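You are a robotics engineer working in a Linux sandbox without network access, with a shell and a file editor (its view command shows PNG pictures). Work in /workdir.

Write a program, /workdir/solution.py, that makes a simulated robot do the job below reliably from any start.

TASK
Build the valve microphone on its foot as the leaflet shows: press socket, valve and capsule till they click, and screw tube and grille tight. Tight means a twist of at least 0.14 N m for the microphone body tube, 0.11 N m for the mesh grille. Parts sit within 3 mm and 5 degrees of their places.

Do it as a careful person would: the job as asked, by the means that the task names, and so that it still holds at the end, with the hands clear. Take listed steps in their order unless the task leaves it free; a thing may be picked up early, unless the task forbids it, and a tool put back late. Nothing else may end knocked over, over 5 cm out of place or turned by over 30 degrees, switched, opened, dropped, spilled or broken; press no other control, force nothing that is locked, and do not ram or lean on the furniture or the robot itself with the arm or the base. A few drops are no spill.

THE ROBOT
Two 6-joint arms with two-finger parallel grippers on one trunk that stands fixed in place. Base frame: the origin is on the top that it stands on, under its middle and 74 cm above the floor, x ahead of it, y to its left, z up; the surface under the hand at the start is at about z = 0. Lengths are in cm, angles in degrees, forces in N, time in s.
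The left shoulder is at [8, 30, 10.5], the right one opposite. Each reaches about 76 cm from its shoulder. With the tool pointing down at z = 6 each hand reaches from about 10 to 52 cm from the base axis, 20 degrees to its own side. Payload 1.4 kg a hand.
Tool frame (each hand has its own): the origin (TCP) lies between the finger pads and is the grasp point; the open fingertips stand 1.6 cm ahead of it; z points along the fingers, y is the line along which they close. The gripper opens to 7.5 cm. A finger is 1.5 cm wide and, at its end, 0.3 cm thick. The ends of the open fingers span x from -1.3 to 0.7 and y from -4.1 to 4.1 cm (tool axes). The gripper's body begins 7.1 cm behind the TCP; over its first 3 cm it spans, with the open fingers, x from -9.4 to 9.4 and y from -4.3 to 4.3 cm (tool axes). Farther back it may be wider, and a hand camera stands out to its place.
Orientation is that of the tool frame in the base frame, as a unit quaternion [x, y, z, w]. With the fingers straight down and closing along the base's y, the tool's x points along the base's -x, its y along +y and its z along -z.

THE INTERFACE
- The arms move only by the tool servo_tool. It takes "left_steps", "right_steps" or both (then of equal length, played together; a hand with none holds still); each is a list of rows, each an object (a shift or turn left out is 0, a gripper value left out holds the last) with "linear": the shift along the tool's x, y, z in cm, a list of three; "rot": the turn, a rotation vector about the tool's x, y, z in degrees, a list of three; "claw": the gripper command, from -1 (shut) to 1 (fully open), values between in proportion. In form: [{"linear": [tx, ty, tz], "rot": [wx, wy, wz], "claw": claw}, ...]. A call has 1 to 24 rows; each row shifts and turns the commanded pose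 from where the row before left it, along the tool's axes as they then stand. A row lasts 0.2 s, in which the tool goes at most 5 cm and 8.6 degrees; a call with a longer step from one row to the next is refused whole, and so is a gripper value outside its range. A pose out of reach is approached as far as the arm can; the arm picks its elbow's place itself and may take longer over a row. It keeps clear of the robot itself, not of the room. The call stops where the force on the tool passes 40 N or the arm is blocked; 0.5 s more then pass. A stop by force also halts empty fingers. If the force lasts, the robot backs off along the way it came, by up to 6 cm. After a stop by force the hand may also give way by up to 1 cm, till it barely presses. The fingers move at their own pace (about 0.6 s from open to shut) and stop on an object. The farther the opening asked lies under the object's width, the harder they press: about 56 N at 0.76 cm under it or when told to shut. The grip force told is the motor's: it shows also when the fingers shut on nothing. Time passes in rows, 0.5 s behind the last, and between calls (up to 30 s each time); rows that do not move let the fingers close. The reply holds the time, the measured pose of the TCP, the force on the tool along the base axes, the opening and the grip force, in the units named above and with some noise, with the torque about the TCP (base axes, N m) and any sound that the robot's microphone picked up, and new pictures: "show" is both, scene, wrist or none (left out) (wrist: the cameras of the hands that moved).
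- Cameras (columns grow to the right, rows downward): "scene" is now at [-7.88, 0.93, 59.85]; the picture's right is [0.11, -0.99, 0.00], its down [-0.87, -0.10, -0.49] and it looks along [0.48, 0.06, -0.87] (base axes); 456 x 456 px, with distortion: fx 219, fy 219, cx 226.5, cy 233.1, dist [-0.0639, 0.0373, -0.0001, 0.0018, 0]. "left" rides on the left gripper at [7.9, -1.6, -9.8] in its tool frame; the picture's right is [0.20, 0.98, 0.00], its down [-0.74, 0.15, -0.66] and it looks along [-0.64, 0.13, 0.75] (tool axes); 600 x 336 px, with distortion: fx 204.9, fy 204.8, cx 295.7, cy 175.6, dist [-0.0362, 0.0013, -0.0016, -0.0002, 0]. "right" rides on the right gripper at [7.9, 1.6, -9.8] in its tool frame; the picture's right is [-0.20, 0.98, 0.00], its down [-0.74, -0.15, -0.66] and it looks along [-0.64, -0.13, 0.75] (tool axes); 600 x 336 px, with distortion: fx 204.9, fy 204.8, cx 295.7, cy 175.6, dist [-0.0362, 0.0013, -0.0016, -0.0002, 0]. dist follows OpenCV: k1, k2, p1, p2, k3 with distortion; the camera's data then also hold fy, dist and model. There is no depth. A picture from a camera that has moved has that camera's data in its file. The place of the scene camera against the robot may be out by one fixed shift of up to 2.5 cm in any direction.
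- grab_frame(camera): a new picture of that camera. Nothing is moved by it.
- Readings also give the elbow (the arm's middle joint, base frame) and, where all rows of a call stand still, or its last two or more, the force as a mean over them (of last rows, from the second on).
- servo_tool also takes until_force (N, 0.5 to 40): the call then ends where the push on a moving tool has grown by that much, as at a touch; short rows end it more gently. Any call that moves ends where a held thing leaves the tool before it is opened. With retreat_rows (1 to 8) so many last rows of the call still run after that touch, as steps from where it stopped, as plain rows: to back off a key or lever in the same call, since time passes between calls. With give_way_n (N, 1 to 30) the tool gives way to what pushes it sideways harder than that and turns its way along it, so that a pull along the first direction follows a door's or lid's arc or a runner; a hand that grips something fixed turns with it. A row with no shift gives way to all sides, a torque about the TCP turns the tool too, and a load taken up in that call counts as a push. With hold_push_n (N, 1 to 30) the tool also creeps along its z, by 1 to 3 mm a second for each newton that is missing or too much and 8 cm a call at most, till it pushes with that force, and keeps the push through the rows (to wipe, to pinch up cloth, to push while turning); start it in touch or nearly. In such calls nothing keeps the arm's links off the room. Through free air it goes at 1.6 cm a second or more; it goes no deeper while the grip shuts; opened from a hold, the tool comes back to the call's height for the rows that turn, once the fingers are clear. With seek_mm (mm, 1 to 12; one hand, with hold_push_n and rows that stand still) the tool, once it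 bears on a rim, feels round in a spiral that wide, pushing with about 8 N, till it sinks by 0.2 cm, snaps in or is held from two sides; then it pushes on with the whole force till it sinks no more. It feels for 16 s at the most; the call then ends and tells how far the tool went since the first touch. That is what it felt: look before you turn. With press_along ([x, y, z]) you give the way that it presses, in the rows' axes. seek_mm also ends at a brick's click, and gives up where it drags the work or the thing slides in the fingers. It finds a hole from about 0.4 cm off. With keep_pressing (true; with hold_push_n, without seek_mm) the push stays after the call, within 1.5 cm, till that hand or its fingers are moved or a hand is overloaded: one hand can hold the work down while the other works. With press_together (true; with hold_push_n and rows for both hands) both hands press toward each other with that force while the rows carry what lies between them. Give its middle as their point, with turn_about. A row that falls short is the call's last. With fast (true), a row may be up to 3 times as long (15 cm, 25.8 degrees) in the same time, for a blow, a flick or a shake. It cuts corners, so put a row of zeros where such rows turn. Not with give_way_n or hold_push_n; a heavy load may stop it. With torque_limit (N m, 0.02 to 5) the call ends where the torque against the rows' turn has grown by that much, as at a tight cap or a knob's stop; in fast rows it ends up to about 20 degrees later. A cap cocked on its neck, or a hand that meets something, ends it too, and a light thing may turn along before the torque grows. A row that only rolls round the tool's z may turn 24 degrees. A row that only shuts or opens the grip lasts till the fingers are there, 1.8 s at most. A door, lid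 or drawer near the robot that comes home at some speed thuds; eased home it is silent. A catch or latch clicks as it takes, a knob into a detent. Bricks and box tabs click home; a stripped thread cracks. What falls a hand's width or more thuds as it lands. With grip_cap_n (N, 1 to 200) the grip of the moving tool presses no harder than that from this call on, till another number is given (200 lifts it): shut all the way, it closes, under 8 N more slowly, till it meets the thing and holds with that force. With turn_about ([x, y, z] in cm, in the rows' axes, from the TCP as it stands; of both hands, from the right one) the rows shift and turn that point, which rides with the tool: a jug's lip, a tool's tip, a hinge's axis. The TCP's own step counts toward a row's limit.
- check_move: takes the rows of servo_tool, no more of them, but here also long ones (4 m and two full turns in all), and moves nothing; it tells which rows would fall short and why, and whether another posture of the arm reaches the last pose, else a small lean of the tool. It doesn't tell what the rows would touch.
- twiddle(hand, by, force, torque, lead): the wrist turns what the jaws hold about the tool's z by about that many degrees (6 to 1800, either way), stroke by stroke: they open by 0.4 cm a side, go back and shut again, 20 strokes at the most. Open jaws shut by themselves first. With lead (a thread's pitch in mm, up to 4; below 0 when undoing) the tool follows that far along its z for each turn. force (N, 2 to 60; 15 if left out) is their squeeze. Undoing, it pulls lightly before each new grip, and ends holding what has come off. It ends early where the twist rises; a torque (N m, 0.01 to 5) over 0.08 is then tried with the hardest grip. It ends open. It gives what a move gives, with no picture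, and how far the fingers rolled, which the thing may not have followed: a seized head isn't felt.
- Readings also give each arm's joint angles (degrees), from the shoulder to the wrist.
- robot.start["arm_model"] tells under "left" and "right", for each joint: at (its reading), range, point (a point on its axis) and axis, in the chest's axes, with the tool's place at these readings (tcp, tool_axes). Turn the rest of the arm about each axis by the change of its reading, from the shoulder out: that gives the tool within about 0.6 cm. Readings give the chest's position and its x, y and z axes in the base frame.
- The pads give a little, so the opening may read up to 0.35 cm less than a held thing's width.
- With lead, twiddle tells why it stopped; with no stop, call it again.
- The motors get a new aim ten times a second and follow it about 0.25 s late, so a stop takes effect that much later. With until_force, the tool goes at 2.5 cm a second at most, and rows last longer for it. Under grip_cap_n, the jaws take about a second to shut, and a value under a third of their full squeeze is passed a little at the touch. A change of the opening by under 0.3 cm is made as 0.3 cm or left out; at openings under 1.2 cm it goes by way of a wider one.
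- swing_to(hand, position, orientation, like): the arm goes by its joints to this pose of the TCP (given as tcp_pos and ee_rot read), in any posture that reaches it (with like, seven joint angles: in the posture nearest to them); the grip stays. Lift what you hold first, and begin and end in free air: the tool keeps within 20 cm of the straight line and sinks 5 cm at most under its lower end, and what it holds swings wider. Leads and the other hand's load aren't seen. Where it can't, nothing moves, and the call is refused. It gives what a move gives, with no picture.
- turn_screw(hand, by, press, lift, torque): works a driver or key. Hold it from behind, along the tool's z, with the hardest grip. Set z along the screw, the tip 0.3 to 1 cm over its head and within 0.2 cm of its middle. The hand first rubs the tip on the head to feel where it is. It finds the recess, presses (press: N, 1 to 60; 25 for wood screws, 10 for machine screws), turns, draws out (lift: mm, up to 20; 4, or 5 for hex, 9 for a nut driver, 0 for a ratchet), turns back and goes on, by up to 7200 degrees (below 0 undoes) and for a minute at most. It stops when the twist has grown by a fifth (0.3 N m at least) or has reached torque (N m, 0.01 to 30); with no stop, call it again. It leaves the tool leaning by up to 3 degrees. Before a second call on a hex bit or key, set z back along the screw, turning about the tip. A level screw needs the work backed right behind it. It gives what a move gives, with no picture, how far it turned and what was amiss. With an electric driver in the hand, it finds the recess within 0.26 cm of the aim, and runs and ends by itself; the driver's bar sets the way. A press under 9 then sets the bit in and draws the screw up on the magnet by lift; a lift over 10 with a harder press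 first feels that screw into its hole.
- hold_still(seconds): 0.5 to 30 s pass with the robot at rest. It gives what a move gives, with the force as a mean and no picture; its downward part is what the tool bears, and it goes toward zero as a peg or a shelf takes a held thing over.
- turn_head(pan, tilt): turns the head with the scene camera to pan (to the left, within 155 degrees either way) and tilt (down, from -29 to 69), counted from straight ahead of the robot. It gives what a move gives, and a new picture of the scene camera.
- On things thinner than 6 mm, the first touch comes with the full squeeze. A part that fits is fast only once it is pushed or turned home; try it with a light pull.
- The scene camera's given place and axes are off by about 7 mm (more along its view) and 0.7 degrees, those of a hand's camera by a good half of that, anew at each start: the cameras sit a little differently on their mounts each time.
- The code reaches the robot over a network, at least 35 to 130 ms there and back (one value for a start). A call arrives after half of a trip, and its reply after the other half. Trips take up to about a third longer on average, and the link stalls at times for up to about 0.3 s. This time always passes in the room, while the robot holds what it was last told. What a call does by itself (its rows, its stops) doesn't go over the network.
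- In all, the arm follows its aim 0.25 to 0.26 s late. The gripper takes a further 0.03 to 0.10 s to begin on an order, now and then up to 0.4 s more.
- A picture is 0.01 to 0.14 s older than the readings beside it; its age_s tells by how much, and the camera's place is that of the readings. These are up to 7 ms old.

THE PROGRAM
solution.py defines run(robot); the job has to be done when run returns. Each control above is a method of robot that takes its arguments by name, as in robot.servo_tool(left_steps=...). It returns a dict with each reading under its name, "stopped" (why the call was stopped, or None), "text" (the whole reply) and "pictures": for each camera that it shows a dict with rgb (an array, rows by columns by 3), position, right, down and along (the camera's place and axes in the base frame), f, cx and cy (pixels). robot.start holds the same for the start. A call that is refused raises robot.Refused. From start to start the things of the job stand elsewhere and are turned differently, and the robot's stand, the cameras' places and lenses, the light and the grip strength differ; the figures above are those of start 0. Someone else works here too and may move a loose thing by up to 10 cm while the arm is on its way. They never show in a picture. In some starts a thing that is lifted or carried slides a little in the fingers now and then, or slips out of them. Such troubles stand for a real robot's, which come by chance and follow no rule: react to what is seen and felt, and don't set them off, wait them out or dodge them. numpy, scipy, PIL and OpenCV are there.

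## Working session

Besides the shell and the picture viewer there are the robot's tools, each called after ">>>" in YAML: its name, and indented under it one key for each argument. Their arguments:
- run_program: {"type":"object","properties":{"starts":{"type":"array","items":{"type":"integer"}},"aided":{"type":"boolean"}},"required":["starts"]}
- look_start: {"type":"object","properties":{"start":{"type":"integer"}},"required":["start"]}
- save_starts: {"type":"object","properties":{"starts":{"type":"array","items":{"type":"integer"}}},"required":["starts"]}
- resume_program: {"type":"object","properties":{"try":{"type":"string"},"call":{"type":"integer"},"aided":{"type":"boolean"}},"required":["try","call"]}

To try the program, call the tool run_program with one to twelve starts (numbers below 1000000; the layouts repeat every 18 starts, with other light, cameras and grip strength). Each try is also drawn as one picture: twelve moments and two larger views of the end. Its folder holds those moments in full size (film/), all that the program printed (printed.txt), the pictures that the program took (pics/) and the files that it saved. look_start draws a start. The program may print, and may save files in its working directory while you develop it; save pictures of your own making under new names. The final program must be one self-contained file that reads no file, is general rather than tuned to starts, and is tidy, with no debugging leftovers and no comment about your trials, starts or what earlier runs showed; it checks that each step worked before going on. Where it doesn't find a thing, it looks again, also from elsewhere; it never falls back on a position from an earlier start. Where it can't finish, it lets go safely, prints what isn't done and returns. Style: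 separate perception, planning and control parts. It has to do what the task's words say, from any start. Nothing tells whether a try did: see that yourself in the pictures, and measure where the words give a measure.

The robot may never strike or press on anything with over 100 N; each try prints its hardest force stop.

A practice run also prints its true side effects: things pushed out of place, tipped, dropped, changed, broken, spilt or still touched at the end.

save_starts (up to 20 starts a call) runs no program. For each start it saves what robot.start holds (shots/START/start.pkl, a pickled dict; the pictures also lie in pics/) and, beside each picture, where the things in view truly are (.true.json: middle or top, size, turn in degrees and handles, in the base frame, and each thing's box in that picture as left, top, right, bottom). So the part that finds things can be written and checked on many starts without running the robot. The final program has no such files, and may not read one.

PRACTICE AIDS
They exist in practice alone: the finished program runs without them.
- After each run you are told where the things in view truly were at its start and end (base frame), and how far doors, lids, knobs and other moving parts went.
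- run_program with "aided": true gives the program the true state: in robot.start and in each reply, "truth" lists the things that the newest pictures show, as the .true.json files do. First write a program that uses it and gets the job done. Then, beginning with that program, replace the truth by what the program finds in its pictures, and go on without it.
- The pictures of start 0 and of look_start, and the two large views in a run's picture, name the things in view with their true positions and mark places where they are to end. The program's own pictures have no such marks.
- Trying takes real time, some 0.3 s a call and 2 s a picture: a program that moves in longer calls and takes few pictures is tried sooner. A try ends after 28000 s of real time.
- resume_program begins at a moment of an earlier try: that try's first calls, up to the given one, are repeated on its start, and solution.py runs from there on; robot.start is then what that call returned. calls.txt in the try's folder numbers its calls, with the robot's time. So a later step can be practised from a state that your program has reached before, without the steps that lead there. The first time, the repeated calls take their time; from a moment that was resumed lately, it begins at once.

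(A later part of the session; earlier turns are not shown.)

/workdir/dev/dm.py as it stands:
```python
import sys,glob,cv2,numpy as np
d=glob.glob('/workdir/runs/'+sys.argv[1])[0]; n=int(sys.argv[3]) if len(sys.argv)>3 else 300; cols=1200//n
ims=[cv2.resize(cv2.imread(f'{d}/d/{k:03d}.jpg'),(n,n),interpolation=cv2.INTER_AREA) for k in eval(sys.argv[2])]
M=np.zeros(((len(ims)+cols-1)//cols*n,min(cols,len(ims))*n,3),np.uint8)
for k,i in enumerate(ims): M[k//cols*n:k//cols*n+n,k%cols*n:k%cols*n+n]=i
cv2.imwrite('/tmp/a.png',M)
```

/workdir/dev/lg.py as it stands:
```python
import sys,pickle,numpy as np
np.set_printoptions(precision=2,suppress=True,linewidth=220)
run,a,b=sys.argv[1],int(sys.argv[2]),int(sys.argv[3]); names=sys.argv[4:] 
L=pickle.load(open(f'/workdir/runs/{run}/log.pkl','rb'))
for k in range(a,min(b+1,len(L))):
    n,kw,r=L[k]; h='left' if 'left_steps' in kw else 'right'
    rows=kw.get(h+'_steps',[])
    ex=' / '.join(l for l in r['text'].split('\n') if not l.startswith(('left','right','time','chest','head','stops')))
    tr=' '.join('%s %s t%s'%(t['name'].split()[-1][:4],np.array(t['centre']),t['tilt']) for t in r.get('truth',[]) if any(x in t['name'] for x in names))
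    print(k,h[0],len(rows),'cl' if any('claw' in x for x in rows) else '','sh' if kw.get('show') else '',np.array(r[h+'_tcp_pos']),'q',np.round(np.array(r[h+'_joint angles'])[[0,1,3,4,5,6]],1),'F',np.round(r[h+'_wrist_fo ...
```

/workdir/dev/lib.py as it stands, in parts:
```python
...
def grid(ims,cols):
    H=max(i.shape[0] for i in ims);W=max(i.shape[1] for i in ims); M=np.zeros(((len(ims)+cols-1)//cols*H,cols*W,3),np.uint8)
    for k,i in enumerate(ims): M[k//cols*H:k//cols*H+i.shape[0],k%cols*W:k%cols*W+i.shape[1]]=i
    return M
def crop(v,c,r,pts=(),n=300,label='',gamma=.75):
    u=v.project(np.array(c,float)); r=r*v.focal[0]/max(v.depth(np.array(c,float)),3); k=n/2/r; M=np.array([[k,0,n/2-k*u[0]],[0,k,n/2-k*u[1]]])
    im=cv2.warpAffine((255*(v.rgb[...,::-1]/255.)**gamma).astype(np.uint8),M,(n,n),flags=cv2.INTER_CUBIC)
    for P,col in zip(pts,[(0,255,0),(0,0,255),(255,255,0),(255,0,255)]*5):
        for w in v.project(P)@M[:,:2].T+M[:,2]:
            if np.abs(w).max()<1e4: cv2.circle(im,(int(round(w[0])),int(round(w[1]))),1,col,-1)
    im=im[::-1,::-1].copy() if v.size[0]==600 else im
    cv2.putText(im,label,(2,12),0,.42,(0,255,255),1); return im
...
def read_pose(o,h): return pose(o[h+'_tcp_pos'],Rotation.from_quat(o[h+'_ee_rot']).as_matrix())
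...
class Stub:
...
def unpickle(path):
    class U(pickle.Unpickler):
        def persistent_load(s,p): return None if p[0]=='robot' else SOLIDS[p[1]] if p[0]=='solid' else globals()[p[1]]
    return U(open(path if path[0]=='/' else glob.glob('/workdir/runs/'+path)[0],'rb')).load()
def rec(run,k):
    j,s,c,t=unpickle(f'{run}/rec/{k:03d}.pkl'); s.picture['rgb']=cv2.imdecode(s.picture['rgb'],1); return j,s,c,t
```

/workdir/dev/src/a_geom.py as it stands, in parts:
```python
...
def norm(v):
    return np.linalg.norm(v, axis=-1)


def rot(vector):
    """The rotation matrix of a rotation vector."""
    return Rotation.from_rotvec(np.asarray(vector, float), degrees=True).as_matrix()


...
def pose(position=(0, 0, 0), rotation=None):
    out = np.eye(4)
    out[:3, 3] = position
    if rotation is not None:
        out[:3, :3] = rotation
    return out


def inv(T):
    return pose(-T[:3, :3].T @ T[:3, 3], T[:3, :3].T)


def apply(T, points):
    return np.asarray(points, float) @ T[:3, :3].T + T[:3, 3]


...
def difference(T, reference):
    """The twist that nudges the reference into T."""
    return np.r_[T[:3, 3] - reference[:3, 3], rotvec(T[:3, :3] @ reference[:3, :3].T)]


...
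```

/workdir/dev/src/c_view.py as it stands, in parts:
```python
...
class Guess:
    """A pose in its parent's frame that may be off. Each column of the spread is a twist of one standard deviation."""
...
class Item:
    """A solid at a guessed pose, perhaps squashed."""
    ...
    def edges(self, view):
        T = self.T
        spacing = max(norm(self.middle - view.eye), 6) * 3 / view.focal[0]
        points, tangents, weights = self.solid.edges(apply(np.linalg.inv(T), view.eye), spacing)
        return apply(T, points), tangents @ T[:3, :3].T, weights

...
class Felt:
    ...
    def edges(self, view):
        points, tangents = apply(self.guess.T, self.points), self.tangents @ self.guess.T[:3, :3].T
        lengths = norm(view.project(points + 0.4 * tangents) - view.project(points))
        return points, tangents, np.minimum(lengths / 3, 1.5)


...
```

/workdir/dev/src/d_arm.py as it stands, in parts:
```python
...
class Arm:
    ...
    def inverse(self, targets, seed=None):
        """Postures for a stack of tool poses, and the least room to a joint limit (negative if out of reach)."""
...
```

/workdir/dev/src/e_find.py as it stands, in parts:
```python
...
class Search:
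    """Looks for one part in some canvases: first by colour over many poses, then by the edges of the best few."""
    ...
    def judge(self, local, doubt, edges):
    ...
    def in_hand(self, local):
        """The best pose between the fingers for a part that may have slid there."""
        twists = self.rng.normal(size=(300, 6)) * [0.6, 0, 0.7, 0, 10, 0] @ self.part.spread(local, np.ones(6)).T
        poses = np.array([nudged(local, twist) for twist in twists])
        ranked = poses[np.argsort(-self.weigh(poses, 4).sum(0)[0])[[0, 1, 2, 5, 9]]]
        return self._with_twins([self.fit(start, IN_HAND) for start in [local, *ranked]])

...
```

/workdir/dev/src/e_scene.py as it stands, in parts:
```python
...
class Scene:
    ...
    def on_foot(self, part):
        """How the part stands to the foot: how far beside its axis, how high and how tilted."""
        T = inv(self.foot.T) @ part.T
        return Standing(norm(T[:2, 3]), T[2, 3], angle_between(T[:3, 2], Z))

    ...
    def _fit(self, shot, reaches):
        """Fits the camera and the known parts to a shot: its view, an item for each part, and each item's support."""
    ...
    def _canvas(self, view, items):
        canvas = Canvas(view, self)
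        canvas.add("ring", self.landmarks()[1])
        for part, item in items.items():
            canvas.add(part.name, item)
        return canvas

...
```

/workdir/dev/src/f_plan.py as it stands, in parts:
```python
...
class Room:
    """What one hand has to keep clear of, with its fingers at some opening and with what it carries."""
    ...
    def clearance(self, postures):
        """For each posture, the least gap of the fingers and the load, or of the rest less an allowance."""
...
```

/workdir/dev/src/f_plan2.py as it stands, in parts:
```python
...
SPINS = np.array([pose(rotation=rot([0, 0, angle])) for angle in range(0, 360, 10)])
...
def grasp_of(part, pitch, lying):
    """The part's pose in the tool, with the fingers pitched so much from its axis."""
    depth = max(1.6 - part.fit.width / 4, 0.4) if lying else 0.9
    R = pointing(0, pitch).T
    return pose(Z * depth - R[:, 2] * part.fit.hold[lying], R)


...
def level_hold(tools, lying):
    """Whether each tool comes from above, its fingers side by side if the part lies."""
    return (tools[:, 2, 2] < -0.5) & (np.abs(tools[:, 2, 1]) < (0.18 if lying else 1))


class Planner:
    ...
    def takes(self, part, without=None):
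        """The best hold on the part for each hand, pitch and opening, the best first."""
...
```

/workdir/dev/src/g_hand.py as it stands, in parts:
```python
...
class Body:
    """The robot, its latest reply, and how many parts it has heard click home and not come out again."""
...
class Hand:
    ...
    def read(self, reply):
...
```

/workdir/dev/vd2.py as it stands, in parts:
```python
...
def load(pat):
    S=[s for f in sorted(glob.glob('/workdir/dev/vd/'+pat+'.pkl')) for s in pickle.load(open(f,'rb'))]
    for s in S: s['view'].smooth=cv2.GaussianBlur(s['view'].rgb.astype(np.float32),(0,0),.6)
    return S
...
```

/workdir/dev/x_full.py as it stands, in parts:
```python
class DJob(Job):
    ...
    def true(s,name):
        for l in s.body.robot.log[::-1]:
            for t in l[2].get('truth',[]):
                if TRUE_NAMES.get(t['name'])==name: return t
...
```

```bash
cd /workdir/dev; export OMP_NUM_THREADS=1; cat > bl.py <<'E'
"""command minus reading at the end of calls, for the calls that were stopped and the largest of the others"""
exec(open('lib.py').read())
rows_=[]
for d in sorted(glob.glob('/workdir/runs/'+sys.argv[1])):
    L=pickle.load(open(d+'/log.pkl','rb')); C={h:read_pose(L[0][2],h) for h in('left','right')}
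    for k,(n,kw,r) in enumerate(L[1:],1):
        for h in C:
            if h+'_steps' not in kw: continue
            R=kw[h+'_steps']; st=r.get('stopped'); T0=C[h]
            if st and 'row' in st: R=R[:int(st.split('row ')[1].split()[0])]
            for x in R: C[h]=C[h]@pose(np.array(x.get('linear',[0,0,0]),float),rot(np.array(x.get('rot',[0,0,0]),float)))
            e=difference(C[h],read_pose(r,h)); mv=difference(C[h],T0); prev=difference(read_pose(r,h),read_pose(L[k-1][2],h))
            rows_.append((bool(st),norm(e[:3]),norm(e[3:]),norm(mv[:3]),norm(mv[3:]),norm(prev[:3]),r[h+'_wrist_force'][2],d[-7:],k,len(kw[h+'_steps']),(st or '')[:70]))
            if st: C[h]=read_pose(r,h)
S=[x for x in rows_ if x[0]]; O=sorted([x for x in rows_ if not x[0]],key=lambda x:-x[1])
for x in S[:6]+S[-12:]+O[:10]+sorted(O,key=lambda x:-x[2])[:5]: print(x[0],np.array(x[1:7]),*x[7:])
E
python bl.py '031_*'; python lg.py 031_start69 198 206 valve socket
```

```text
True [16.38 35.86  1.54  3.65  1.26  4.3 ] start54 575 3 stopped in row 3 (right hand): the arm was blocked (hand on something 
True [15.93 35.62  1.64  3.97  1.3   4.5 ] start54 604 3 stopped in row 3 (right hand): the arm was blocked (hand on something 
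True [15.9  35.18  1.49  3.54  1.24  4.6 ] start54 625 3 stopped in row 3 (right hand): the arm was blocked (hand on something 
True [14.62 31.36  1.71  3.83  1.26  4.7 ] start54 650 3 stopped in row 3 (right hand): the arm was blocked (hand on something 
True [16.41 36.66  1.56  3.63  1.32  3.2 ] start54 688 3 stopped in row 3 (right hand): the arm was blocked (hand on something 
True [15.07 32.53  1.72  3.86  1.3   3.3 ] start54 727 3 stopped in row 3 (right hand): the arm was blocked (hand on something 
True [0.85 1.77 0.   0.   0.11 0.6 ] start64 900 2 stopped in row 2 (right hand): the held thing left the tool; the comma
True [16.46 30.67  3.08  5.69  0.64  1.6 ] start69 203 4 stopped in row 4 (right hand): the arm was blocked; the commanded pose
True [16.55 31.29  2.8   5.18  0.84  1.8 ] start69 236 4 stopped in row 4 (right hand): the arm was blocked; the commanded pose
True [17.31 32.21  3.08  4.93  1.41  2.9 ] start69 249 3 stopped in row 3 (right hand): the arm was blocked; the commanded pose
True [14.19 26.74  2.82  5.24  0.8   2.2 ] start69 270 4 stopped in row 4 (right hand): the arm was blocked; the commanded pose
True [17.22 32.48  2.97  5.08  1.25  2.8 ] start69 290 4 stopped in row 4 (right hand): the arm was blocked; the commanded pose
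True [13.8  26.49  2.82  5.2   0.69  1.6 ] start69 327 4 stopped in row 4 (right hand): the arm was blocked; the commanded pose
True [13.97 27.01  2.81  5.28  0.66  1.8 ] start69 352 4 stopped in row 4 (right hand): the arm was blocked; the commanded pose
True [16.23 30.98  2.86  5.04  1.08  3.1 ] start69 380 4 stopped in row 4 (right hand): the arm was blocked; the commanded pose
True [17.9  37.27  1.98  3.97  1.47  2.2 ] start69 413 4 stopped in row 4 (right hand): the arm was blocked; the commanded pose
True [17.06 34.45  1.52  3.67  1.41  3.4 ] start69 477 4 stopped in row 4 (right hand): the arm was blocked; the commanded pose
True [15.94 29.13  3.28  5.15  1.59  6.8 ] start69 513 4 stopped in row 4 (right hand): the force on the tool passed its limit 
False [17.96 40.3   1.73  4.15  0.07 36.8 ] start58 608 4 
False [16.38 36.25  1.86  4.35  0.1  33.5 ] start58 607 4 
False [16.35 35.87  1.75  4.73  0.09 30.7 ] start54 1316 4 
False [16.19 33.15  2.87  4.88  0.83 27.3 ] start59 195 4 
False [16.   34.51  2.06  4.4   0.1  33.8 ] start54 1469 4 
False [15.94 33.74  1.79  3.67  0.13 26.8 ] start58 216 3 
False [14.73 31.72  2.82  5.24  0.13 28.8 ] start54 1315 4 
False [14.73 32.32  2.55  4.61  0.17 29.3 ] start54 1439 4 
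False [14.71 30.23  2.22  3.56  0.16 28.6 ] start69 412 3 
False [14.71 32.02  1.92  4.21  0.1  30.5 ] start58 606 4 
False [17.96 40.3   1.73  4.15  0.07 36.8 ] start58 608 4 
False [16.38 36.25  1.86  4.35  0.1  33.5 ] start58 607 4 
False [16.35 35.87  1.75  4.73  0.09 30.7 ] start54 1316 4 
False [16.   34.51  2.06  4.4   0.1  33.8 ] start54 1469 4 
False [15.94 33.74  1.79  3.67  0.13 26.8 ] start58 216 3 
198 r 1  sh [26.38 12.3  14.34] q [ 62.    1.9 132.3 -31.   83.8   0.5] F [-0. -0.  2.] w 1.97 34.1 sock [28.5 13.3  7.3] t0 valv [28.  12.  11.2] t24 
199 r 3   [26.35 12.35 13.82] q [ 62.1   2.6 132.3 -31.   83.8   0.5] F [-1. -2.  2.] w 1.97 34.6 sock [28.5 13.3  7.3] t0 valv [28.  12.  10.7] t23 
200 r 4   [26.16 12.39 13.69] q [ 62.3   2.6 132.5 -31.1  83.8   0.8] F [-1. -0.  6.] w 1.97 34.5 sock [28.5 13.3  7.3] t0 valv [28.  12.  10.7] t23 
201 r 6   [25.89 12.41 13.41] q [ 62.5   2.8 133.  -31.7  83.7   1.3] F [-1. -2. 11.] w 1.97 33.8 sock [28.6 13.3  7.3] t1 valv [28.  11.9 10.7] t24 
202 r 4   [25.76 12.4  13.23] q [ 62.6   2.9 133.1 -31.5  83.5   1.4] F [-2. -3. 15.] w 1.97 34.4 sock [28.6 13.4  7.2] t1 valv [28.  12.  10.7] t24 
203 r 4   [26.13 12.4  13.75] q [ 62.4   2.7 133.4 -33.1  83.8   0.1] F [-0. -1.  2.] w 1.97 34.3 sock [28.6 13.4  7.3] t1 valv [28.  12.  10.7] t24 stopped in row 4 (right hand): the arm was blocked; the commanded pose is now the measured
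204 r 1  sh [26.12 12.44 13.84] q [ 62.4   2.7 133.3 -33.3  83.8   0.4] F [ 0. -1.  2.] w 1.97 34.6 sock [28.6 13.4  7.3] t1 valv [28.  12.  10.7] t24 
205 r 5   [26.09 12.37 13.92] q [ 62.3   2.4 133.3 -32.9  83.8   1.7] F [ 1.  2. -1.] w 1.97 34.7 sock [28.5 13.4  7.3] t2 valv [27.9 11.9 10.7] t24 
206 r 5   [26.05 12.34 13.91] q [ 62.3   2.3 133.3 -32.7  83.6   0.9] F [ 1.  2. -2.] w 1.97 34.9 sock [28.6 13.3  7.3] t1 valv [27.9 11.9 10.7] t24 
```

```bash
cd /workdir/dev; export OMP_NUM_THREADS=1; cat > bl2.py <<'E'
exec(open('lib.py').read())
rows_=[]
for d in sorted(glob.glob('/workdir/runs/'+sys.argv[1])):
    L=pickle.load(open(d+'/log.pkl','rb')); C={h:read_pose(L[0][2],h) for h in('left','right')}; B=Body(Stub(L[0][2])); H={h.name:h for h in B.hands}
    for k,(n,kw,r) in enumerate(L[1:],1):
        for h in C:
            if h+'_steps' not in kw: continue
            R=kw[h+'_steps']; st=r.get('stopped'); T0=C[h]
            if st and 'row' in st: R=R[:int(st.split('row ')[1].split()[0])]
            for x in R: C[h]=C[h]@pose(np.array(x.get('linear',[0,0,0]),float),rot(np.array(x.get('rot',[0,0,0]),float)))
            e=difference(C[h],read_pose(r,h))
            if norm(e[:3])>11:
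                q=np.array(L[k-1][2][h+'_joint angles'])[[0,1,3,4,5,6]]; qc,sp=H[h].motors.inverse(C[h],q)
                rows_.append((bool(st),norm(e[:3]),qc[0]-q,qc[0],C[h][:3,3],L[k-1][2][h+'_wrist_force'][2],r['time']-L[k-1][2]['time'],d[-7:],k,len(kw[h+'_steps']),st))
            if st: C[h]=read_pose(r,h)
S=[x for x in rows_ if x[0]]; O=sorted([x for x in rows_ if not x[0]],key=lambda x:-x[1]); print(S[0][-1])
for x in S[:4]+S[-11:-5]+O[:14]: print(x[0],'%.1f'%x[1],np.round(x[2],1),np.round(x[3]),np.round(x[4]),x[5],'%.1f'%x[6],*x[7:10])
E
python bl2.py '031_*'
```

```text
stopped in row 3 (right hand): the arm was blocked (hand on something outside); the commanded pose is now the measured one
True 16.4 [ 0.4 11.2  8.4 13.9  1.2  0.5] [62. 33. 83. 68. 87. -1.] [22.  1.  3.] 33.2 1.1 start54 575 3
True 15.9 [ 0.3 10.5  7.5 15.4  0.6  0.9] [62. 32. 83. 68. 87.  1.] [22.  1.  4.] 33.7 1.1 start54 604 3
True 15.9 [ 0.1  9.9  8.4 14.6  0.6  1. ] [62. 32. 84. 67. 88.  2.] [22.  1.  4.] 32.5 1.1 start54 625 3
True 14.6 [ 0.1  9.3  7.6 12.1  0.4  0.9] [62. 31. 82. 65. 87.  1.] [22.  3.  5.] 30.7 1.5 start54 650 3
True 16.5 [-0.1  6.3  5.1 17.7  1.  -1.2] [ 63.   9. 138. -14.  85.   0.] [22.  5. -1.] 15.3 1.9 start69 203 4
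True 16.5 [-0.8  6.1  5.7 18.1  1.8 -1.5] [ 62.  10. 127.  10.  84.  -4.] [22.  3.  0.] 17.8 1.9 start69 236 4
True 17.3 [-0.6  6.9  6.3 16.4  1.9 -2.2] [ 61.  11. 128.   9.  83.  -6.] [22.  3. -1.] 19.4 1.6 start69 249 3
True 14.2 [-0.4  4.9  5.  15.9  1.2 -1.9] [ 61.   9. 125.   9.  81.  -7.] [23.  5.  2.] 15.6 1.9 start69 270 4
True 17.2 [-0.7  6.7  5.9 17.8  1.5 -1.4] [ 60.  11. 128.  10.  78.  -9.] [22.  3. -0.] 18.4 1.9 start69 290 4
True 13.8 [-0.1  5.   4.7 15.6  2.1 -1.8] [ 59.   9. 125.   8.  75. -11.] [23.  5.  2.] 15.2 1.8 start69 327 4
False 18.0 [-0.4 10.1 10.  20.4 -1.8 -0.2] [ 54.  14. 110.  58.  89.   1.] [21. -8.  3.] 33.5 1.4 start58 608 4
False 16.4 [-0.3  9.1  9.  18.3 -1.8 -0.1] [ 54.  13. 109.  55.  89.   1.] [22. -7.  4.] 30.5 1.3 start58 607 4
False 16.3 [ 0.1  9.6  8.2 18.3  0.3  3.1] [63. 24. 94. 61. 97. 24.] [21. -0.  4.] 28.8 1.4 start54 1316 4
False 16.2 [ 0.   8.9  9.2 15.   0.9 -0.5] [58. 37. 88. 55. 87. -3.] [25.  2. -2.] 22.2 1.5 start59 195 4
False 16.0 [-0.7  8.9  8.5 17.3 -4.1  2.3] [ 64.  25.  94.  61. 102.  32.] [22.  0.  4.] 28.9 1.4 start54 1469 4
False 15.9 [ -0.2   7.7   7.5  17.  -10.8   0. ] [ 67.  11. 126.  32. 115.  31.] [22. -6. -1.] 25.4 1.2 start58 216 3
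False 14.7 [-0.1  7.4  9.3 14.   0.4  2.9] [63. 23. 93. 58. 97. 22.] [22.  1.  5.] 23.1 1.3 start54 1315 4
False 14.7 [-0.1  6.9  8.8 15.5 -1.7  1. ] [ 65.  23.  93.  58. 101.  28.] [22.  2.  5.] 23.4 1.4 start54 1439 4
False 14.7 [ 0.1  7.6  6.  14.  13.7 -1.4] [ 49.  26. 106.  33.  53. -47.] [26.  4. -1.] 23.5 1.2 start69 412 3
False 14.7 [-0.3  8.   8.3 15.6 -1.8  0. ] [ 54.  12. 108.  53.  89.   1.] [23. -5.  5.] 26.1 1.4 start58 606 4
False 14.4 [-0.5  8.6  5.5 12.  14.4 -3. ] [ 49.  29. 101.  41.  53. -57.] [26.  4. -1.] 24.8 1.3 start69 476 4
False 14.3 [-0.2  6.7  7.  14.9 -9.6 -0.1] [ 67.  10. 125.  31. 117.  31.] [23. -5. -0.] 21.4 1.2 start58 215 3
False 14.1 [-0.7  7.5  7.9 14.3 -3.8  2.3] [ 65.  24.  92.  59. 102.  32.] [23.  2.  5.] 25.4 1.2 start54 1468 3
False 13.8 [-0.7  8.6  8.4 12.5  0.4  1.6] [61. 29. 85. 64. 90.  8.] [23.  2.  5.] 29.9 1.2 start54 976 3
```

```bash
cd /workdir/dev; export OMP_NUM_THREADS=1; cat > /tmp/a.py <<'E'
exec(open('lib.py').read())
for d in sorted(glob.glob('/workdir/runs/0[23][16]_*')):
    if not os.path.exists(d+'/rec'): continue
    n=0
    for f in sorted(glob.glob(d+'/rec/*.pkl')):
        j,s,c,t=unpickle(f); p=j.scene.parts['capsule']
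        if p.held and j.scene.on_foot(p).offset<1 and n<4:
            n+=1
            if n in(2,4):
                P=apply(inv(p.local),np.array([[.66,p.bearer.width/2,1.59],[-.41,p.bearer.width/2,1.65]])); a=p.local[:3,2]
                print(d[-11:],f[-7:-4],'pitch %.0f'%np.degrees(np.arctan2(-a[0],-a[2])),'corner heights',P[:,2],'axis at tool',apply(p.local,Z*P[0,2]),'true h %.2f est %.2f'%(t['capsule']['centre'][2]-1.11-1.1,j.scene.on_foot(p).height))
E
python /tmp/a.py; python dm.py 031_start58 "[80,83,84]" 400
```

```text
/026_start1 079 pitch 24 corner heights [0.91 1.3 ] axis at tool [ 0.4  -0.01  1.71] true h 13.89 est 13.86
/026_start1 092 pitch 19 corner heights [0.91 1.21] axis at tool [ 0.48 -0.    1.65] true h 13.09 est 13.23Traceback (most recent call last):
  File "/tmp/a.py", line 7, in <module>
    if p.held and j.scene.on_foot(p).offset<1 and n<4:
                  ~~~~~~~~~~~~~~~^^^
  File "/workdir/dev/src/e_scene.py", line 140, in on_foot
    T = inv(self.foot.T) @ part.T
        ~~~^^^^^^^^^^^^^
  File "/workdir/dev/src/a_geom.py", line 41, in inv
    return pose(-T[:3, :3].T @ T[:3, 3], T[:3, :3].T)
                 ~^^^^^^^^
TypeError: 'NoneType' object is not subscriptable
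```

View /tmp/a.png

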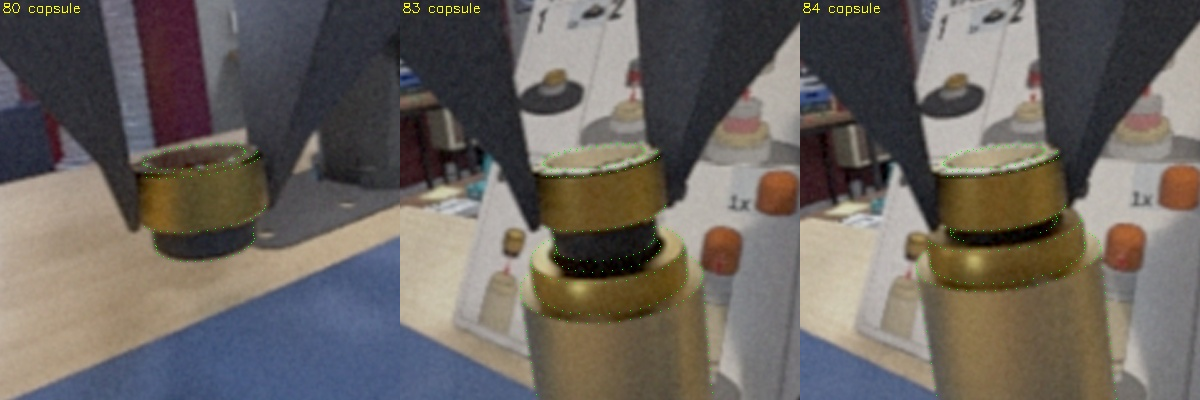

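```bash
cd /workdir/dev; export OMP_NUM_THREADS=1; sed -i 's/if p.held and j.scene.on_foot/if p.held and j.scene.foot.known and j.scene.on_foot/; s/if n in(2,4):/if n in(2,3,4):/' /tmp/a.py; python /tmp/a.py; python - <<'E'
import pickle
L=pickle.load(open('/workdir/runs/031_start58/log.pkl','rb'))
print([t for t in L[610][2]['truth'] if 'caps' in t['name'] or 'tube' in t['name']])
L=pickle.load(open('/workdir/runs/031_start63/log.pkl','rb'))
print([t for t in L[560][2]['truth'] if 'caps' in t['name'] or 'tube' in t['name']])
E
```

```text
/026_start1 079 pitch 24 corner heights [0.91 1.3 ] axis at tool [ 0.4  -0.01  1.71] true h 13.89 est 13.86
/026_start1 080 pitch 25 corner heights [0.91 1.3 ] axis at tool [ 0.42 -0.01  1.7 ] true h 12.79 est 12.66
/026_start1 092 pitch 19 corner heights [0.91 1.21] axis at tool [ 0.48 -0.    1.65] true h 13.09 est 13.23
/026_start2 086 pitch 24 corner heights [0.99 1.38] axis at tool [0.5  0.01 1.66] true h 13.69 est 13.68
/026_start2 087 pitch 24 corner heights [0.99 1.38] axis at tool [0.51 0.01 1.65] true h 12.69 est 12.70
/026_start3 078 pitch 16 corner heights [0.85 1.09] axis at tool [0.17 0.   1.73] true h 13.89 est 13.81
/026_start3 079 pitch 16 corner heights [0.83 1.07] axis at tool [0.2  0.   1.72] true h 12.89 est 12.86
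/026_start6 089 pitch 24 corner heights [0.92 1.29] axis at tool [ 0.28 -0.    1.76] true h 13.99 est 13.85
/026_start6 090 pitch 24 corner heights [0.89 1.27] axis at tool [ 0.31 -0.    1.74] true h 12.89 est 12.81
031_start54 080 pitch 31 corner heights [0.66 1.17] axis at tool [ 0.59 -0.02  1.64] true h 13.59 est 13.67
031_start54 081 pitch 32 corner heights [0.65 1.16] axis at tool [ 0.62 -0.02  1.62] true h 13.79 est 13.82
031_start54 082 pitch 32 corner heights [0.64 1.15] axis at tool [ 0.65 -0.02  1.6 ] true h 13.59 est 13.64
031_start58 082 pitch 40 corner heights [0.62 1.26] axis at tool [0.51 0.   1.71] true h 13.79 est 13.70
031_start58 083 pitch 40 corner heights [0.61 1.24] axis at tool [0.54 0.01 1.69] true h 13.69 est 13.64
031_start58 084 pitch 40 corner heights [0.6  1.25] axis at tool [0.57 0.   1.67] true h 12.99 est 12.68
031_start63 073 pitch 17 corner heights [0.96 1.21] axis at tool [0.37 0.02 1.67] true h 13.89 est 13.90
031_start63 074 pitch 17 corner heights [0.93 1.19] axis at tool [0.42 0.02 1.66] true h 13.99 est 13.94
031_start64 081 pitch 24 corner heights [0.84 1.21] axis at tool [0.38 0.01 1.71] true h 13.69 est 13.68
031_start64 082 pitch 24 corner heights [0.82 1.2 ] axis at tool [0.41 0.   1.7 ] true h 12.89 est 12.77
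[{'name': 'microphone body tube', 'centre': [30.3, 3.8, 9.5], 'size': [4.7, 4.7, 10.3], 'yaw': -28.0, 'tilt': 0, 'foot_top_z': [4.3, 14.6]}, {'name': 'microphone capsule', 'centre': [30.3, 3.8, 15.2], 'size': [3.3, 3.3, 2.2], 'yaw': -48.0, 'tilt': 1, 'foot_top_z': [14.1, 16.3]}]
[{'name': 'microphone body tube', 'centre': [29.7, 10.0, 9.5], 'size': [4.7, 4.7, 10.3], 'yaw': -161.0, 'tilt': 0, 'foot_top_z': [4.3, 14.6]}, {'name': 'microphone capsule', 'centre': [29.7, 10.0, 14.9], 'size': [3.3, 3.3, 2.2], 'yaw': 59.0, 'tilt': 0, 'foot_top_z': [13.8, 16.0]}]
```

```bash
cd /workdir/dev; export OMP_NUM_THREADS=1; cat p2.py; cat /tmp/p2.txt; grep -n "valve\|TROUBLE" ../runs/031_start61/steps.txt | cut -c1-200 | head -12; ls ../runs/031_start61 | head -30; python - <<'E'
import pickle
L=pickle.load(open('/workdir/runs/031_start61/log.pkl','rb'))
for k in (0,len(L)-1):
  for t in L[k][2]['truth']: print(k,t['name'],t['centre'],t.get('size'),t.get('yaw'),t.get('tilt'))
E
```

```text
# planner under random moves of the next part
from lib import *
C=cached(); rng=np.random.default_rng(int(sys.argv[1])); start=pickle.load(open('/workdir/runs/024_start20/log.pkl','rb'))[0][2]
for n in sorted(C)*int(sys.argv[2]):
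    c=C[n]; j=Job(Stub(start)); sc=j.scene; sc.board,sc.origin=c['board'],c['origin']; out=[]
    for k,T in c['poses'].items(): sc.parts[k].put(T,None,np.zeros(6))
    for name in FITS:
        p=sc.parts[name]; T0=p.T; S=Search(sc,p,[])
        for _ in range(100):
            T=S._settled((pose(rotation=rot(rng.normal()*15*Z))@T0 if is_lying(T0) else pose())[None],p.middle+heading(rng.uniform(0,360))*rng.uniform(4,10))[0]
            core=apply(T,np.linspace(0*Z,Z*p.solid.length,5)); cyl=Room(sc,j.hands[0],0,leave_out=[p]).cylinders
            ob=apply(inv(sc.board),core)
            if min(cylinder_distance(core,*cy).min() for cy in cyl)>p.solid.radius+.7 and LEAFLET.distance(ob).min()>p.solid.radius+.3 and BESIDE_BOARD.distance(ob).min()>p.solid.radius and sc.on_table(core).all(): break
        p.put(T,None,np.zeros(6)); o=''; m=p.middle
        for step in range(4):
            pl=j.planner.fetch(p)
            if pl is None: o='NONE'; break
            if pl.goal is None: break
            pl.hold.part.local=pl.goal
        else: o='LOOP'
        if o: print(n,name,o,step,'base',m-sc.origin,'board',apply(inv(sc.board),m),'axis',T[:3,2],flush=True); pickle.dump((n,name,T),open(f'/tmp/fail_{sys.argv[1]}_{n}_{name}.pkl','wb'))
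        sc.fix(p)
print('end')
end
7:      valve err [-0.08  0.08 -0.13] tilt 90/90 
59: 111  211.4 TROUBLE valve no hand can take it to its place
60: 111  211.4 TROUBLE valve no hand can take it to its place
61: 111  211.4 TROUBLE valve no hand can take it to its place
62: 111  211.4 TROUBLE valve no hand can take it to its place
63: 111  211.4 TROUBLE valve no hand can take it to its place
64: 111  211.4 TROUBLE valve no hand can take it to its place
65: 111  211.4 TROUBLE valve no hand can take it to its place
66: 111  211.4 TROUBLE valve no hand can take it to its place
67: 111  211.4 TROUBLE valve no hand can take it to its place
68: 111  211.4 TROUBLE valve no hand can take it to its place
69: 111  211.4 TROUBLE valve no hand can take it to its place
calls.txt
ck.txt
ck_111.pkl
ck_24.pkl
ck_42.pkl
ck_64.pkl
ck_78.pkl
d
film
film.png
log.pkl
pics
printed.txt
rec
solution.py
steps.txt
0 microphone foot [35.4, 3.9, 3.2] [11.6, 11.6, 4.1] 95.0 0
0 output transformer [31.8, 16.9, 2.5] [2.6, 2.6, 2.8] 175.0 0
0 foam pop shield [16.2, -10.6, 3.4] [5.8, 5.8, 5.5] 23.0 14
0 valve socket [30.7, 27.9, 2.0] [3.5, 3.5, 1.8] -10.0 0
0 glass valve [41.1, 18.0, 2.2] [2.1, 2.1, 5.2] 169.0 90
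0 microphone body tube [40.6, -7.5, 3.5] [4.7, 4.7, 10.3] 53.0 90
0 microphone capsule [15.5, -1.8, 1.1] [3.3, 3.3, 2.2] -96.0 0
0 mesh grille [39.0, -19.1, 3.5] [4.7, 4.7, 4.7] -114.0 0
0 microphone kit board [30.8, 7.9, 0.8] [66.0, 25.0, 1.6] -90.0 0
0 yellow kids t-shirt [31.2, 52.7, 2.7] None None None
0 microphone leaflet [54.5, 4.1, 13.3] [42.0, 19.3, 26.5] -90.0 0
0 stickers stock case [73.5, -20.0, 4.0] [12.0, 30.0, 8.0] 0.0 0
113 microphone foot [35.4, 3.9, 3.2] [11.6, 11.6, 4.1] 95.0 0
113 output transformer [35.4, 3.9, 5.7] [2.6, 2.6, 2.8] 154.0 0
113 foam pop shield [16.2, -10.6, 3.4] [5.8, 5.8, 5.5] 23.0 14
113 valve socket [35.4, 3.9, 7.3] [3.5, 3.5, 1.8] -87.0 0
113 glass valve [41.2, 18.2, 2.1] [2.1, 2.1, 5.2] 81.0 90
113 microphone body tube [40.0, -7.3, 3.5] [4.7, 4.7, 10.3] 155.0 90
113 microphone capsule [15.5, -1.8, 1.1] [3.3, 3.3, 2.2] -96.0 0
113 mesh grille [39.0, -19.1, 3.5] [4.7, 4.7, 4.7] -114.0 0
113 yellow kids t-shirt [31.2, 52.7, 2.7] None None None
```

```bash
cd /workdir; ls runs/031_start61/film | head -30; ls shots | wc -l; python - <<'E'
import json,glob,numpy as np
rows=[]
for s in range(18):
    fs=sorted(glob.glob(f'/workdir/shots/{s}/pics/*scene*.true.json'))
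    if not fs: continue
    T=json.load(open(fs[0])); T=T if isinstance(T,list) else T.get('things',T)
    g=lambda n:next((t for t in T if n in t['name']),None)
    b,l=g('board'),g('leaflet')
    a=np.radians(b['yaw']+90); R=np.array([[np.cos(a),np.sin(a)],[-np.sin(a),np.cos(a)]])
    f=lambda t: np.round(R@(np.array(t['centre'][:2])-b['centre'][:2]),1) if t else None
    print(s,'board',b['centre'][:2],b['yaw']+90,'leaf',f(l),l['yaw']-b['yaw'],l['size'],'valve',f(g('glass valve')),g('glass valve') and g('glass valve')['yaw'],'tube',f(g('tube')))
E
```

```text
00_0s.png
01_15s.png
02_31s.png
03_50s.png
04_65s.png
05_91s.png
06_101s.png
07_121s.png
08_144s.png
09_172s.png
10_192s.png
11_249s.png
78
0 board [30.8, 12.9] 0.0 leaf [23.8 -2.1] 0.0 [42.0, 19.3, 26.5] valve [ 8.4 -4.5] -174.0 tube [ -3.8 -21.7]
1 board [30.8, 7.9] 0.0 leaf [23.1  0. ] 0.0 [42.0, 19.3, 26.5] valve [ 8.6 -1.8] 71.0 tube [ 8.3 -9.7]
2 board [29.0, 11.9] -4.0 leaf [25.1  5.5] 5.0 [42.0, 19.3, 26.5] valve [-3.4 19.7] 90.0 tube [7.3 1.3]
3 board [30.8, 12.9] 0.0 leaf [23.1  0. ] 0.0 [42.0, 19.3, 26.5] valve [5.7 0.9] -48.0 tube [  1.4 -14.3]
4 board [25.3, 5.2] 0.0 leaf [24.4  2.7] -1.0 [42.0, 19.3, 26.5] valve [  2.4 -11.9] -85.0 tube [ 7.8 14.6]
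5 board [30.8, 7.9] 0.0 leaf [23.1  0. ] 0.0 [42.0, 19.3, 26.5] valve [10.7 -9.9] 64.0 tube [  5.5 -13. ]
6 board [30.6, 0.7] 1.0 leaf [23.3  1.8] -1.0 [42.0, 19.3, 26.5] valve [10.2  3.4] 26.0 tube [ -3.  -11.2]
7 board [30.8, 7.9] 0.0 leaf [23.7 -3.8] 0.0 [42.0, 19.3, 26.5] valve [10.3 10.1] 169.0 tube [  9.8 -15.4]
8 board [30.8, 12.9] 0.0 leaf [23.1  0. ] 0.0 [42.0, 19.3, 26.5] valve [10.4  2.9] 114.0 tube [  3. -18.]
9 board [30.8, 7.9] 0.0 leaf [23.1  0. ] 0.0 [42.0, 19.3, 26.5] valve [-5. 13.] -90.0 tube [  1.7 -12.5]
10 board [25.8, 12.9] 0.0 leaf [23.4 -1.5] 1.0 [42.0, 19.3, 26.5] valve [ 0.8 18.4] -124.0 tube [  5.5 -13. ]
11 board [30.8, 2.9] 0.0 leaf [24.   2.3] 0.0 [42.0, 19.3, 26.5] valve [-4.  20.3] 135.0 tube [  4.7 -15.3]
12 board [30.8, -2.1] 0.0 leaf [23.8  0.6] -1.0 [42.0, 19.3, 26.5] valve [ 3.6 21.3] 170.0 tube [  3.5 -16.2]
13 board [30.8, 12.9] 0.0 leaf [23.4 -1.3] 1.0 [42.0, 19.3, 26.5] valve [-5.  16.5] 46.0 tube [  8.4 -19.6]
14 board [30.8, 2.9] 0.0 leaf [23.3 -2.7] -1.0 [42.0, 19.3, 26.5] valve [ -4.4 -16.1] -179.0 tube [  9.3 -21.4]
15 board [30.8, 12.9] 0.0 leaf [23.9 10. ] -1.0 [42.0, 19.3, 26.5] valve [10.   1.1] 119.0 tube [  7.6 -13.3]
16 board [25.8, 2.9] 0.0 leaf [23.7  0.1] -1.0 [42.0, 19.3, 26.5] valve [-0.4 13.1] 27.0 tube [  0.9 -15.8]
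17 board [29.1, 2.8] 0.0 leaf [24.8  0.1] 0.0 [42.0, 19.3, 26.5] valve [ 0.4 18.2] 93.0 tube [  0.8 -12.9]
```

```bash
cd /workdir/dev; export OMP_NUM_THREADS=1; cat > /tmp/a.py <<'E'
exec(open('lib.py').read())
j=unpickle('031_start61/ck_111.pkl'); sc=j.scene; p=sc.parts['valve']; j.planner.chance=0
print(apply(inv(sc.board),p.middle),p.T[:3,2],sc.origin,sc.board[:3,3])
for h in j.planner.takes(p): print(h.hand.name,h.score,h.opening,np.degrees(np.arctan2(-h.grasp[0,2],-h.grasp[2,2])))
for hand in sc.hands:
  room=Room(sc,hand,3.15,leave_out=[p],other_arm=False)
  for pitch in range(-144,145,8):
    sq=p.T@np.linalg.inv(grasp_of(p,pitch,True)@SPINS); sq=sq[level_hold(sq,True)]
    if len(sq):
        q,r=hand.arm.inverse(sq); c=room.clearance(q); k=np.argmax(np.minimum(r/10,c)); print(hand.name,pitch,'reach %.0f clear %.2f'%(r[k],c[k]),np.round(q[k]))
E
python /tmp/a.py; python - <<'E'
import cv2
im=cv2.imread('/workdir/runs/031_start61/film/11_249s.png'); print(im.shape); cv2.imwrite('/tmp/a.png',im)
E
```

```text
[10.39 10.29  2.05] [ 0.99 -0.13 -0.01] [-1.88  1.09  0.  ] [28.9   8.88  0.  ]
left -144 reach -90 clear -1.05 [  27.   11.  156.  -38.  109. -173.]
left -136 reach -49 clear -1.04 [  23.    4.  155.  -20.   98. -167.]
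left -128 reach -49 clear 0.07 [  22.    2.  148.   -3.   95. -167.]
left -120 reach -50 clear 0.09 [  20.    2.  140.   12.   93. -168.]
left -112 reach -50 clear 0.13 [  24.    7.  129.   29.  101. -168.]
left -104 reach -49 clear -0.59 [  23.   11.  119.   42.   99. -167.]
left -96 reach -49 clear -2.57 [  22.   17.  109.   54.   97. -167.]
left -88 reach -50 clear -4.50 [  22.   23.   99.   65.   95. -168.]
left -80 reach -50 clear -6.34 [  21.   30.   88.   77.   94. -168.]
left -72 reach -51 clear -8.06 [  20.   38.   75.   89.   92. -169.]
left -64 reach -59 clear -9.86 [  15.   46.   64.  100.   84. -177.]
left -56 reach -90 clear -12.13 [  15.   58.   43.  100.   84. -178.]
left -48 reach -90 clear -14.52 [  18.   75.    4.  100.   89. -171.]
left -40 reach -90 clear -12.79 [ 15.  77.  -1. 100.  83. 179.]
left -32 reach -90 clear -12.47 [  17.   65.   18.  100.   87. -172.]
left 32 reach -90 clear -14.85 [ 16.  89.  -5. 100.  87.   8.]
left 40 reach -90 clear -14.34 [ 16.  87.  -5. 100.  88.   8.]
left 48 reach -90 clear -13.79 [ 17.  86.  -5. 100.  89.   8.]
left 56 reach -90 clear -13.30 [ 17.  85.  -4. 100.  91.   9.]
left 64 reach -90 clear -12.87 [ 17.  83.  -3. 100.  92.   9.]
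left 72 reach -90 clear -11.02 [ 15.  64.  34. 100.  85.   3.]
left 80 reach -2 clear -7.62 [19. 53. 53. 90. 94. 10.]
left 88 reach 12 clear -4.92 [19. 43. 68. 76. 96. 10.]
left 96 reach 24 clear -2.67 [20. 34. 81. 64. 97. 10.]
left 104 reach 36 clear -1.26 [21. 27. 93. 52. 99. 10.]
left 112 reach 40 clear 0.05 [ 21.  20. 104.  40. 100.   9.]
left 120 reach 30 clear -0.00 [ 22.  14. 114.  28. 102.   9.]
left 128 reach 20 clear -0.05 [ 23.   9. 124.  16. 104.   8.]
left 136 reach 11 clear -0.07 [ 24.   5. 133.   2. 105.   7.]
left 144 reach 0 clear -1.64 [ 20.   2. 144. -14.  97.  10.]
right -144 reach 9 clear -2.14 [  70.   66.   50.   44.  142. -109.]
right -136 reach 10 clear -1.04 [  68.   66.   45.   52.  134. -108.]
right -128 reach 10 clear 0.08 [  67.   67.   37.   60.  126. -108.]
right -120 reach 9 clear 0.09 [  65.   74.   20.   73.  118. -109.]
right -112 reach -90 clear -0.09 [  63.   70.   23.   74.  110. -110.]
right -104 reach -90 clear -0.36 [  61.   72.   18.   79.  102. -112.]
right -96 reach -90 clear -0.94 [  58.   70.   21.   81.   94. -114.]
right -88 reach -90 clear -2.17 [  56.   68.   23.   82.   87. -116.]
right -80 reach -90 clear -3.18 [  54.   67.   25.   84.   80. -118.]
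right -72 reach -90 clear -3.96 [  52.   67.   27.   87.   73. -121.]
right -64 reach -90 clear -4.77 [  50.   67.   28.   87.   66. -123.]
right -56 reach -90 clear -5.53 [  48.   67.   30.   88.   60. -126.]
right -48 reach -90 clear -6.19 [  46.   68.   31.   88.   54. -129.]
right -40 reach -90 clear -4.92 [  44.   68.   32.   88.   48. -132.]
right -32 reach -90 clear -4.46 [  43.   69.   33.   88.   42. -135.]
right 32 reach -90 clear -6.78 [ 40.  93.  -5. 100.  49.  40.]
right 40 reach -90 clear -5.93 [ 41.  91.  -5. 100.  52.  44.]
right 48 reach -90 clear -4.92 [ 41.  90.  -5. 100.  57.  47.]
right 56 reach -90 clear -3.75 [ 42.  88.  -5. 100.  61.  50.]
right 64 reach -90 clear -2.44 [ 44.  87.  -5. 100.  66.  53.]
right 72 reach -90 clear -1.40 [45. 85. -4. 98. 72. 55.]
right 80 reach -90 clear -1.20 [47. 84. -4. 95. 79. 57.]
right 88 reach -90 clear -1.05 [49. 82. -3. 92. 85. 58.]
right 96 reach -90 clear -1.06 [51. 81. -2. 89. 92. 60.]
right 104 reach -90 clear -1.07 [53. 79.  0. 86. 99. 61.]
right 112 reach -90 clear -1.09 [ 55.  77.   4.  82. 107.  62.]
right 120 reach -90 clear -0.72 [ 57.  76.   8.  77. 115.  63.]
right 128 reach -90 clear -0.48 [ 59.  66.  29.  63. 122.  63.]
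right 136 reach -90 clear -0.14 [ 62.  74.  14.  68. 131.  64.]
right 144 reach 26 clear -1.99 [ 64.  64.  38.  52. 139.  63.]
(400, 640, 3)
```

View /tmp/a.png

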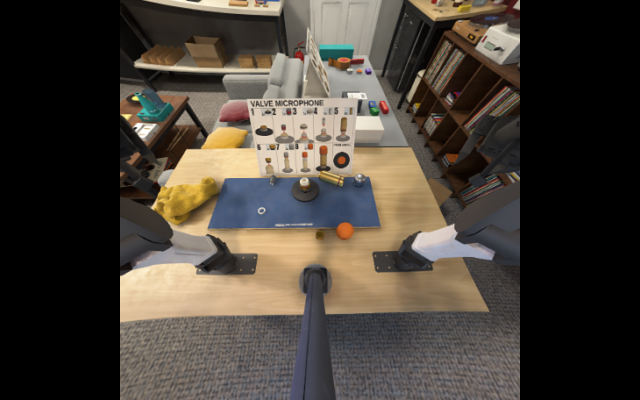

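```bash
cd /workdir/dev; export OMP_NUM_THREADS=1; cat src/a_geom.py | grep -A4 "^def " | grep -v '^--' | grep "def \|\"\"\"" ; cat > /tmp/a.py <<'E'
exec(open('lib.py').read())
ims=[]
for run,k in (('031_start62',36),('031_start59',37),('031_start64',43)):
    j,s,c,t=rec(run,k); sc=j.scene; p=sc.parts['valve']; v,items,sup=sc._fit(s,(8,4,2,2)); it=items[p]
    cv=sc._canvas(v,items); S=Search(sc,p,[cv],it.guess.parent.T); f=S.in_hand(p.local); h=S.judge(it.guess.local,None,sup[p])
    print(run,h[:3],f[:3],difference(f.local,it.guess.local),p.bearer.width)
    it2=Item(p.solid,Guess(it.guess.parent.T@f.local))
    ims+=[crop(v,it.middle,3.4,[],400),crop(v,it.middle,3.4,[it.edges(v)[0]],400),crop(v,it.middle,3.4,[it2.edges(v)[0]],400)]
cv2.imwrite('/tmp/a.png',grid(ims,3))
E
python /tmp/a.py
```

```text
def unit(v):
def norm(v):
def rot(vector):
    """The rotation matrix of a rotation vector."""
def rotvec(matrix):
def nearest_rotation(matrix):
def pose(position=(0, 0, 0), rotation=None):
def inv(T):
def apply(T, points):
def carried(poses, points):
    """The points as each of the poses carries them."""
def shifted(T, shift):
def nudged(T, twist):
    """T shifted by twist[:3] and turned about its own origin by twist[3:], both along the outer axes."""
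def difference(T, reference):
    """The twist that nudges the reference into T."""
def turned_about(T, point, vector):
def angle_between(a, b):
def turn_between(a, b):
    """The smallest rotation vector that takes direction a to direction b."""
def along(position, axis):
    """A pose whose z is the given axis."""
def heading(angle):
def bearing(v):
def cross_matrix(a):
def cylinder_distance(points, base, axis, radius, length):
    """Signed distance from a solid cylinder."""
def box_distance(points, T, half):
031_start62 (np.float64(6.210688759260084), np.float64(0.7905848212365899), np.float64(0.434769423049704)) (np.float64(7.171688684732451), np.float64(0.7878146274626651), np.float64(0.49814228719250636)) [-0.42  0.04  0.75 -0.17 -4.55  0.2 ] 1.99
031_start59 (np.float64(5.727271308319118), np.float64(0.8491921766124412), np.float64(0.3739620108222388)) (np.float64(5.752889675765875), np.float64(0.849329807078135), np.float64(0.3788075150183021)) [ 0.    0.   -0.    0.01  0.07 -0.01] 1.98
031_start64 (np.float64(5.270084842998528), np.float64(0.5253693110849056), np.float64(0.4496087678915073)) (np.float64(5.281746374062328), np.float64(0.513162553387858), np.float64(0.4528834358585595)) [-0.06  0.01  0.08 -0.02 -1.02  0.02] 1.97
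```

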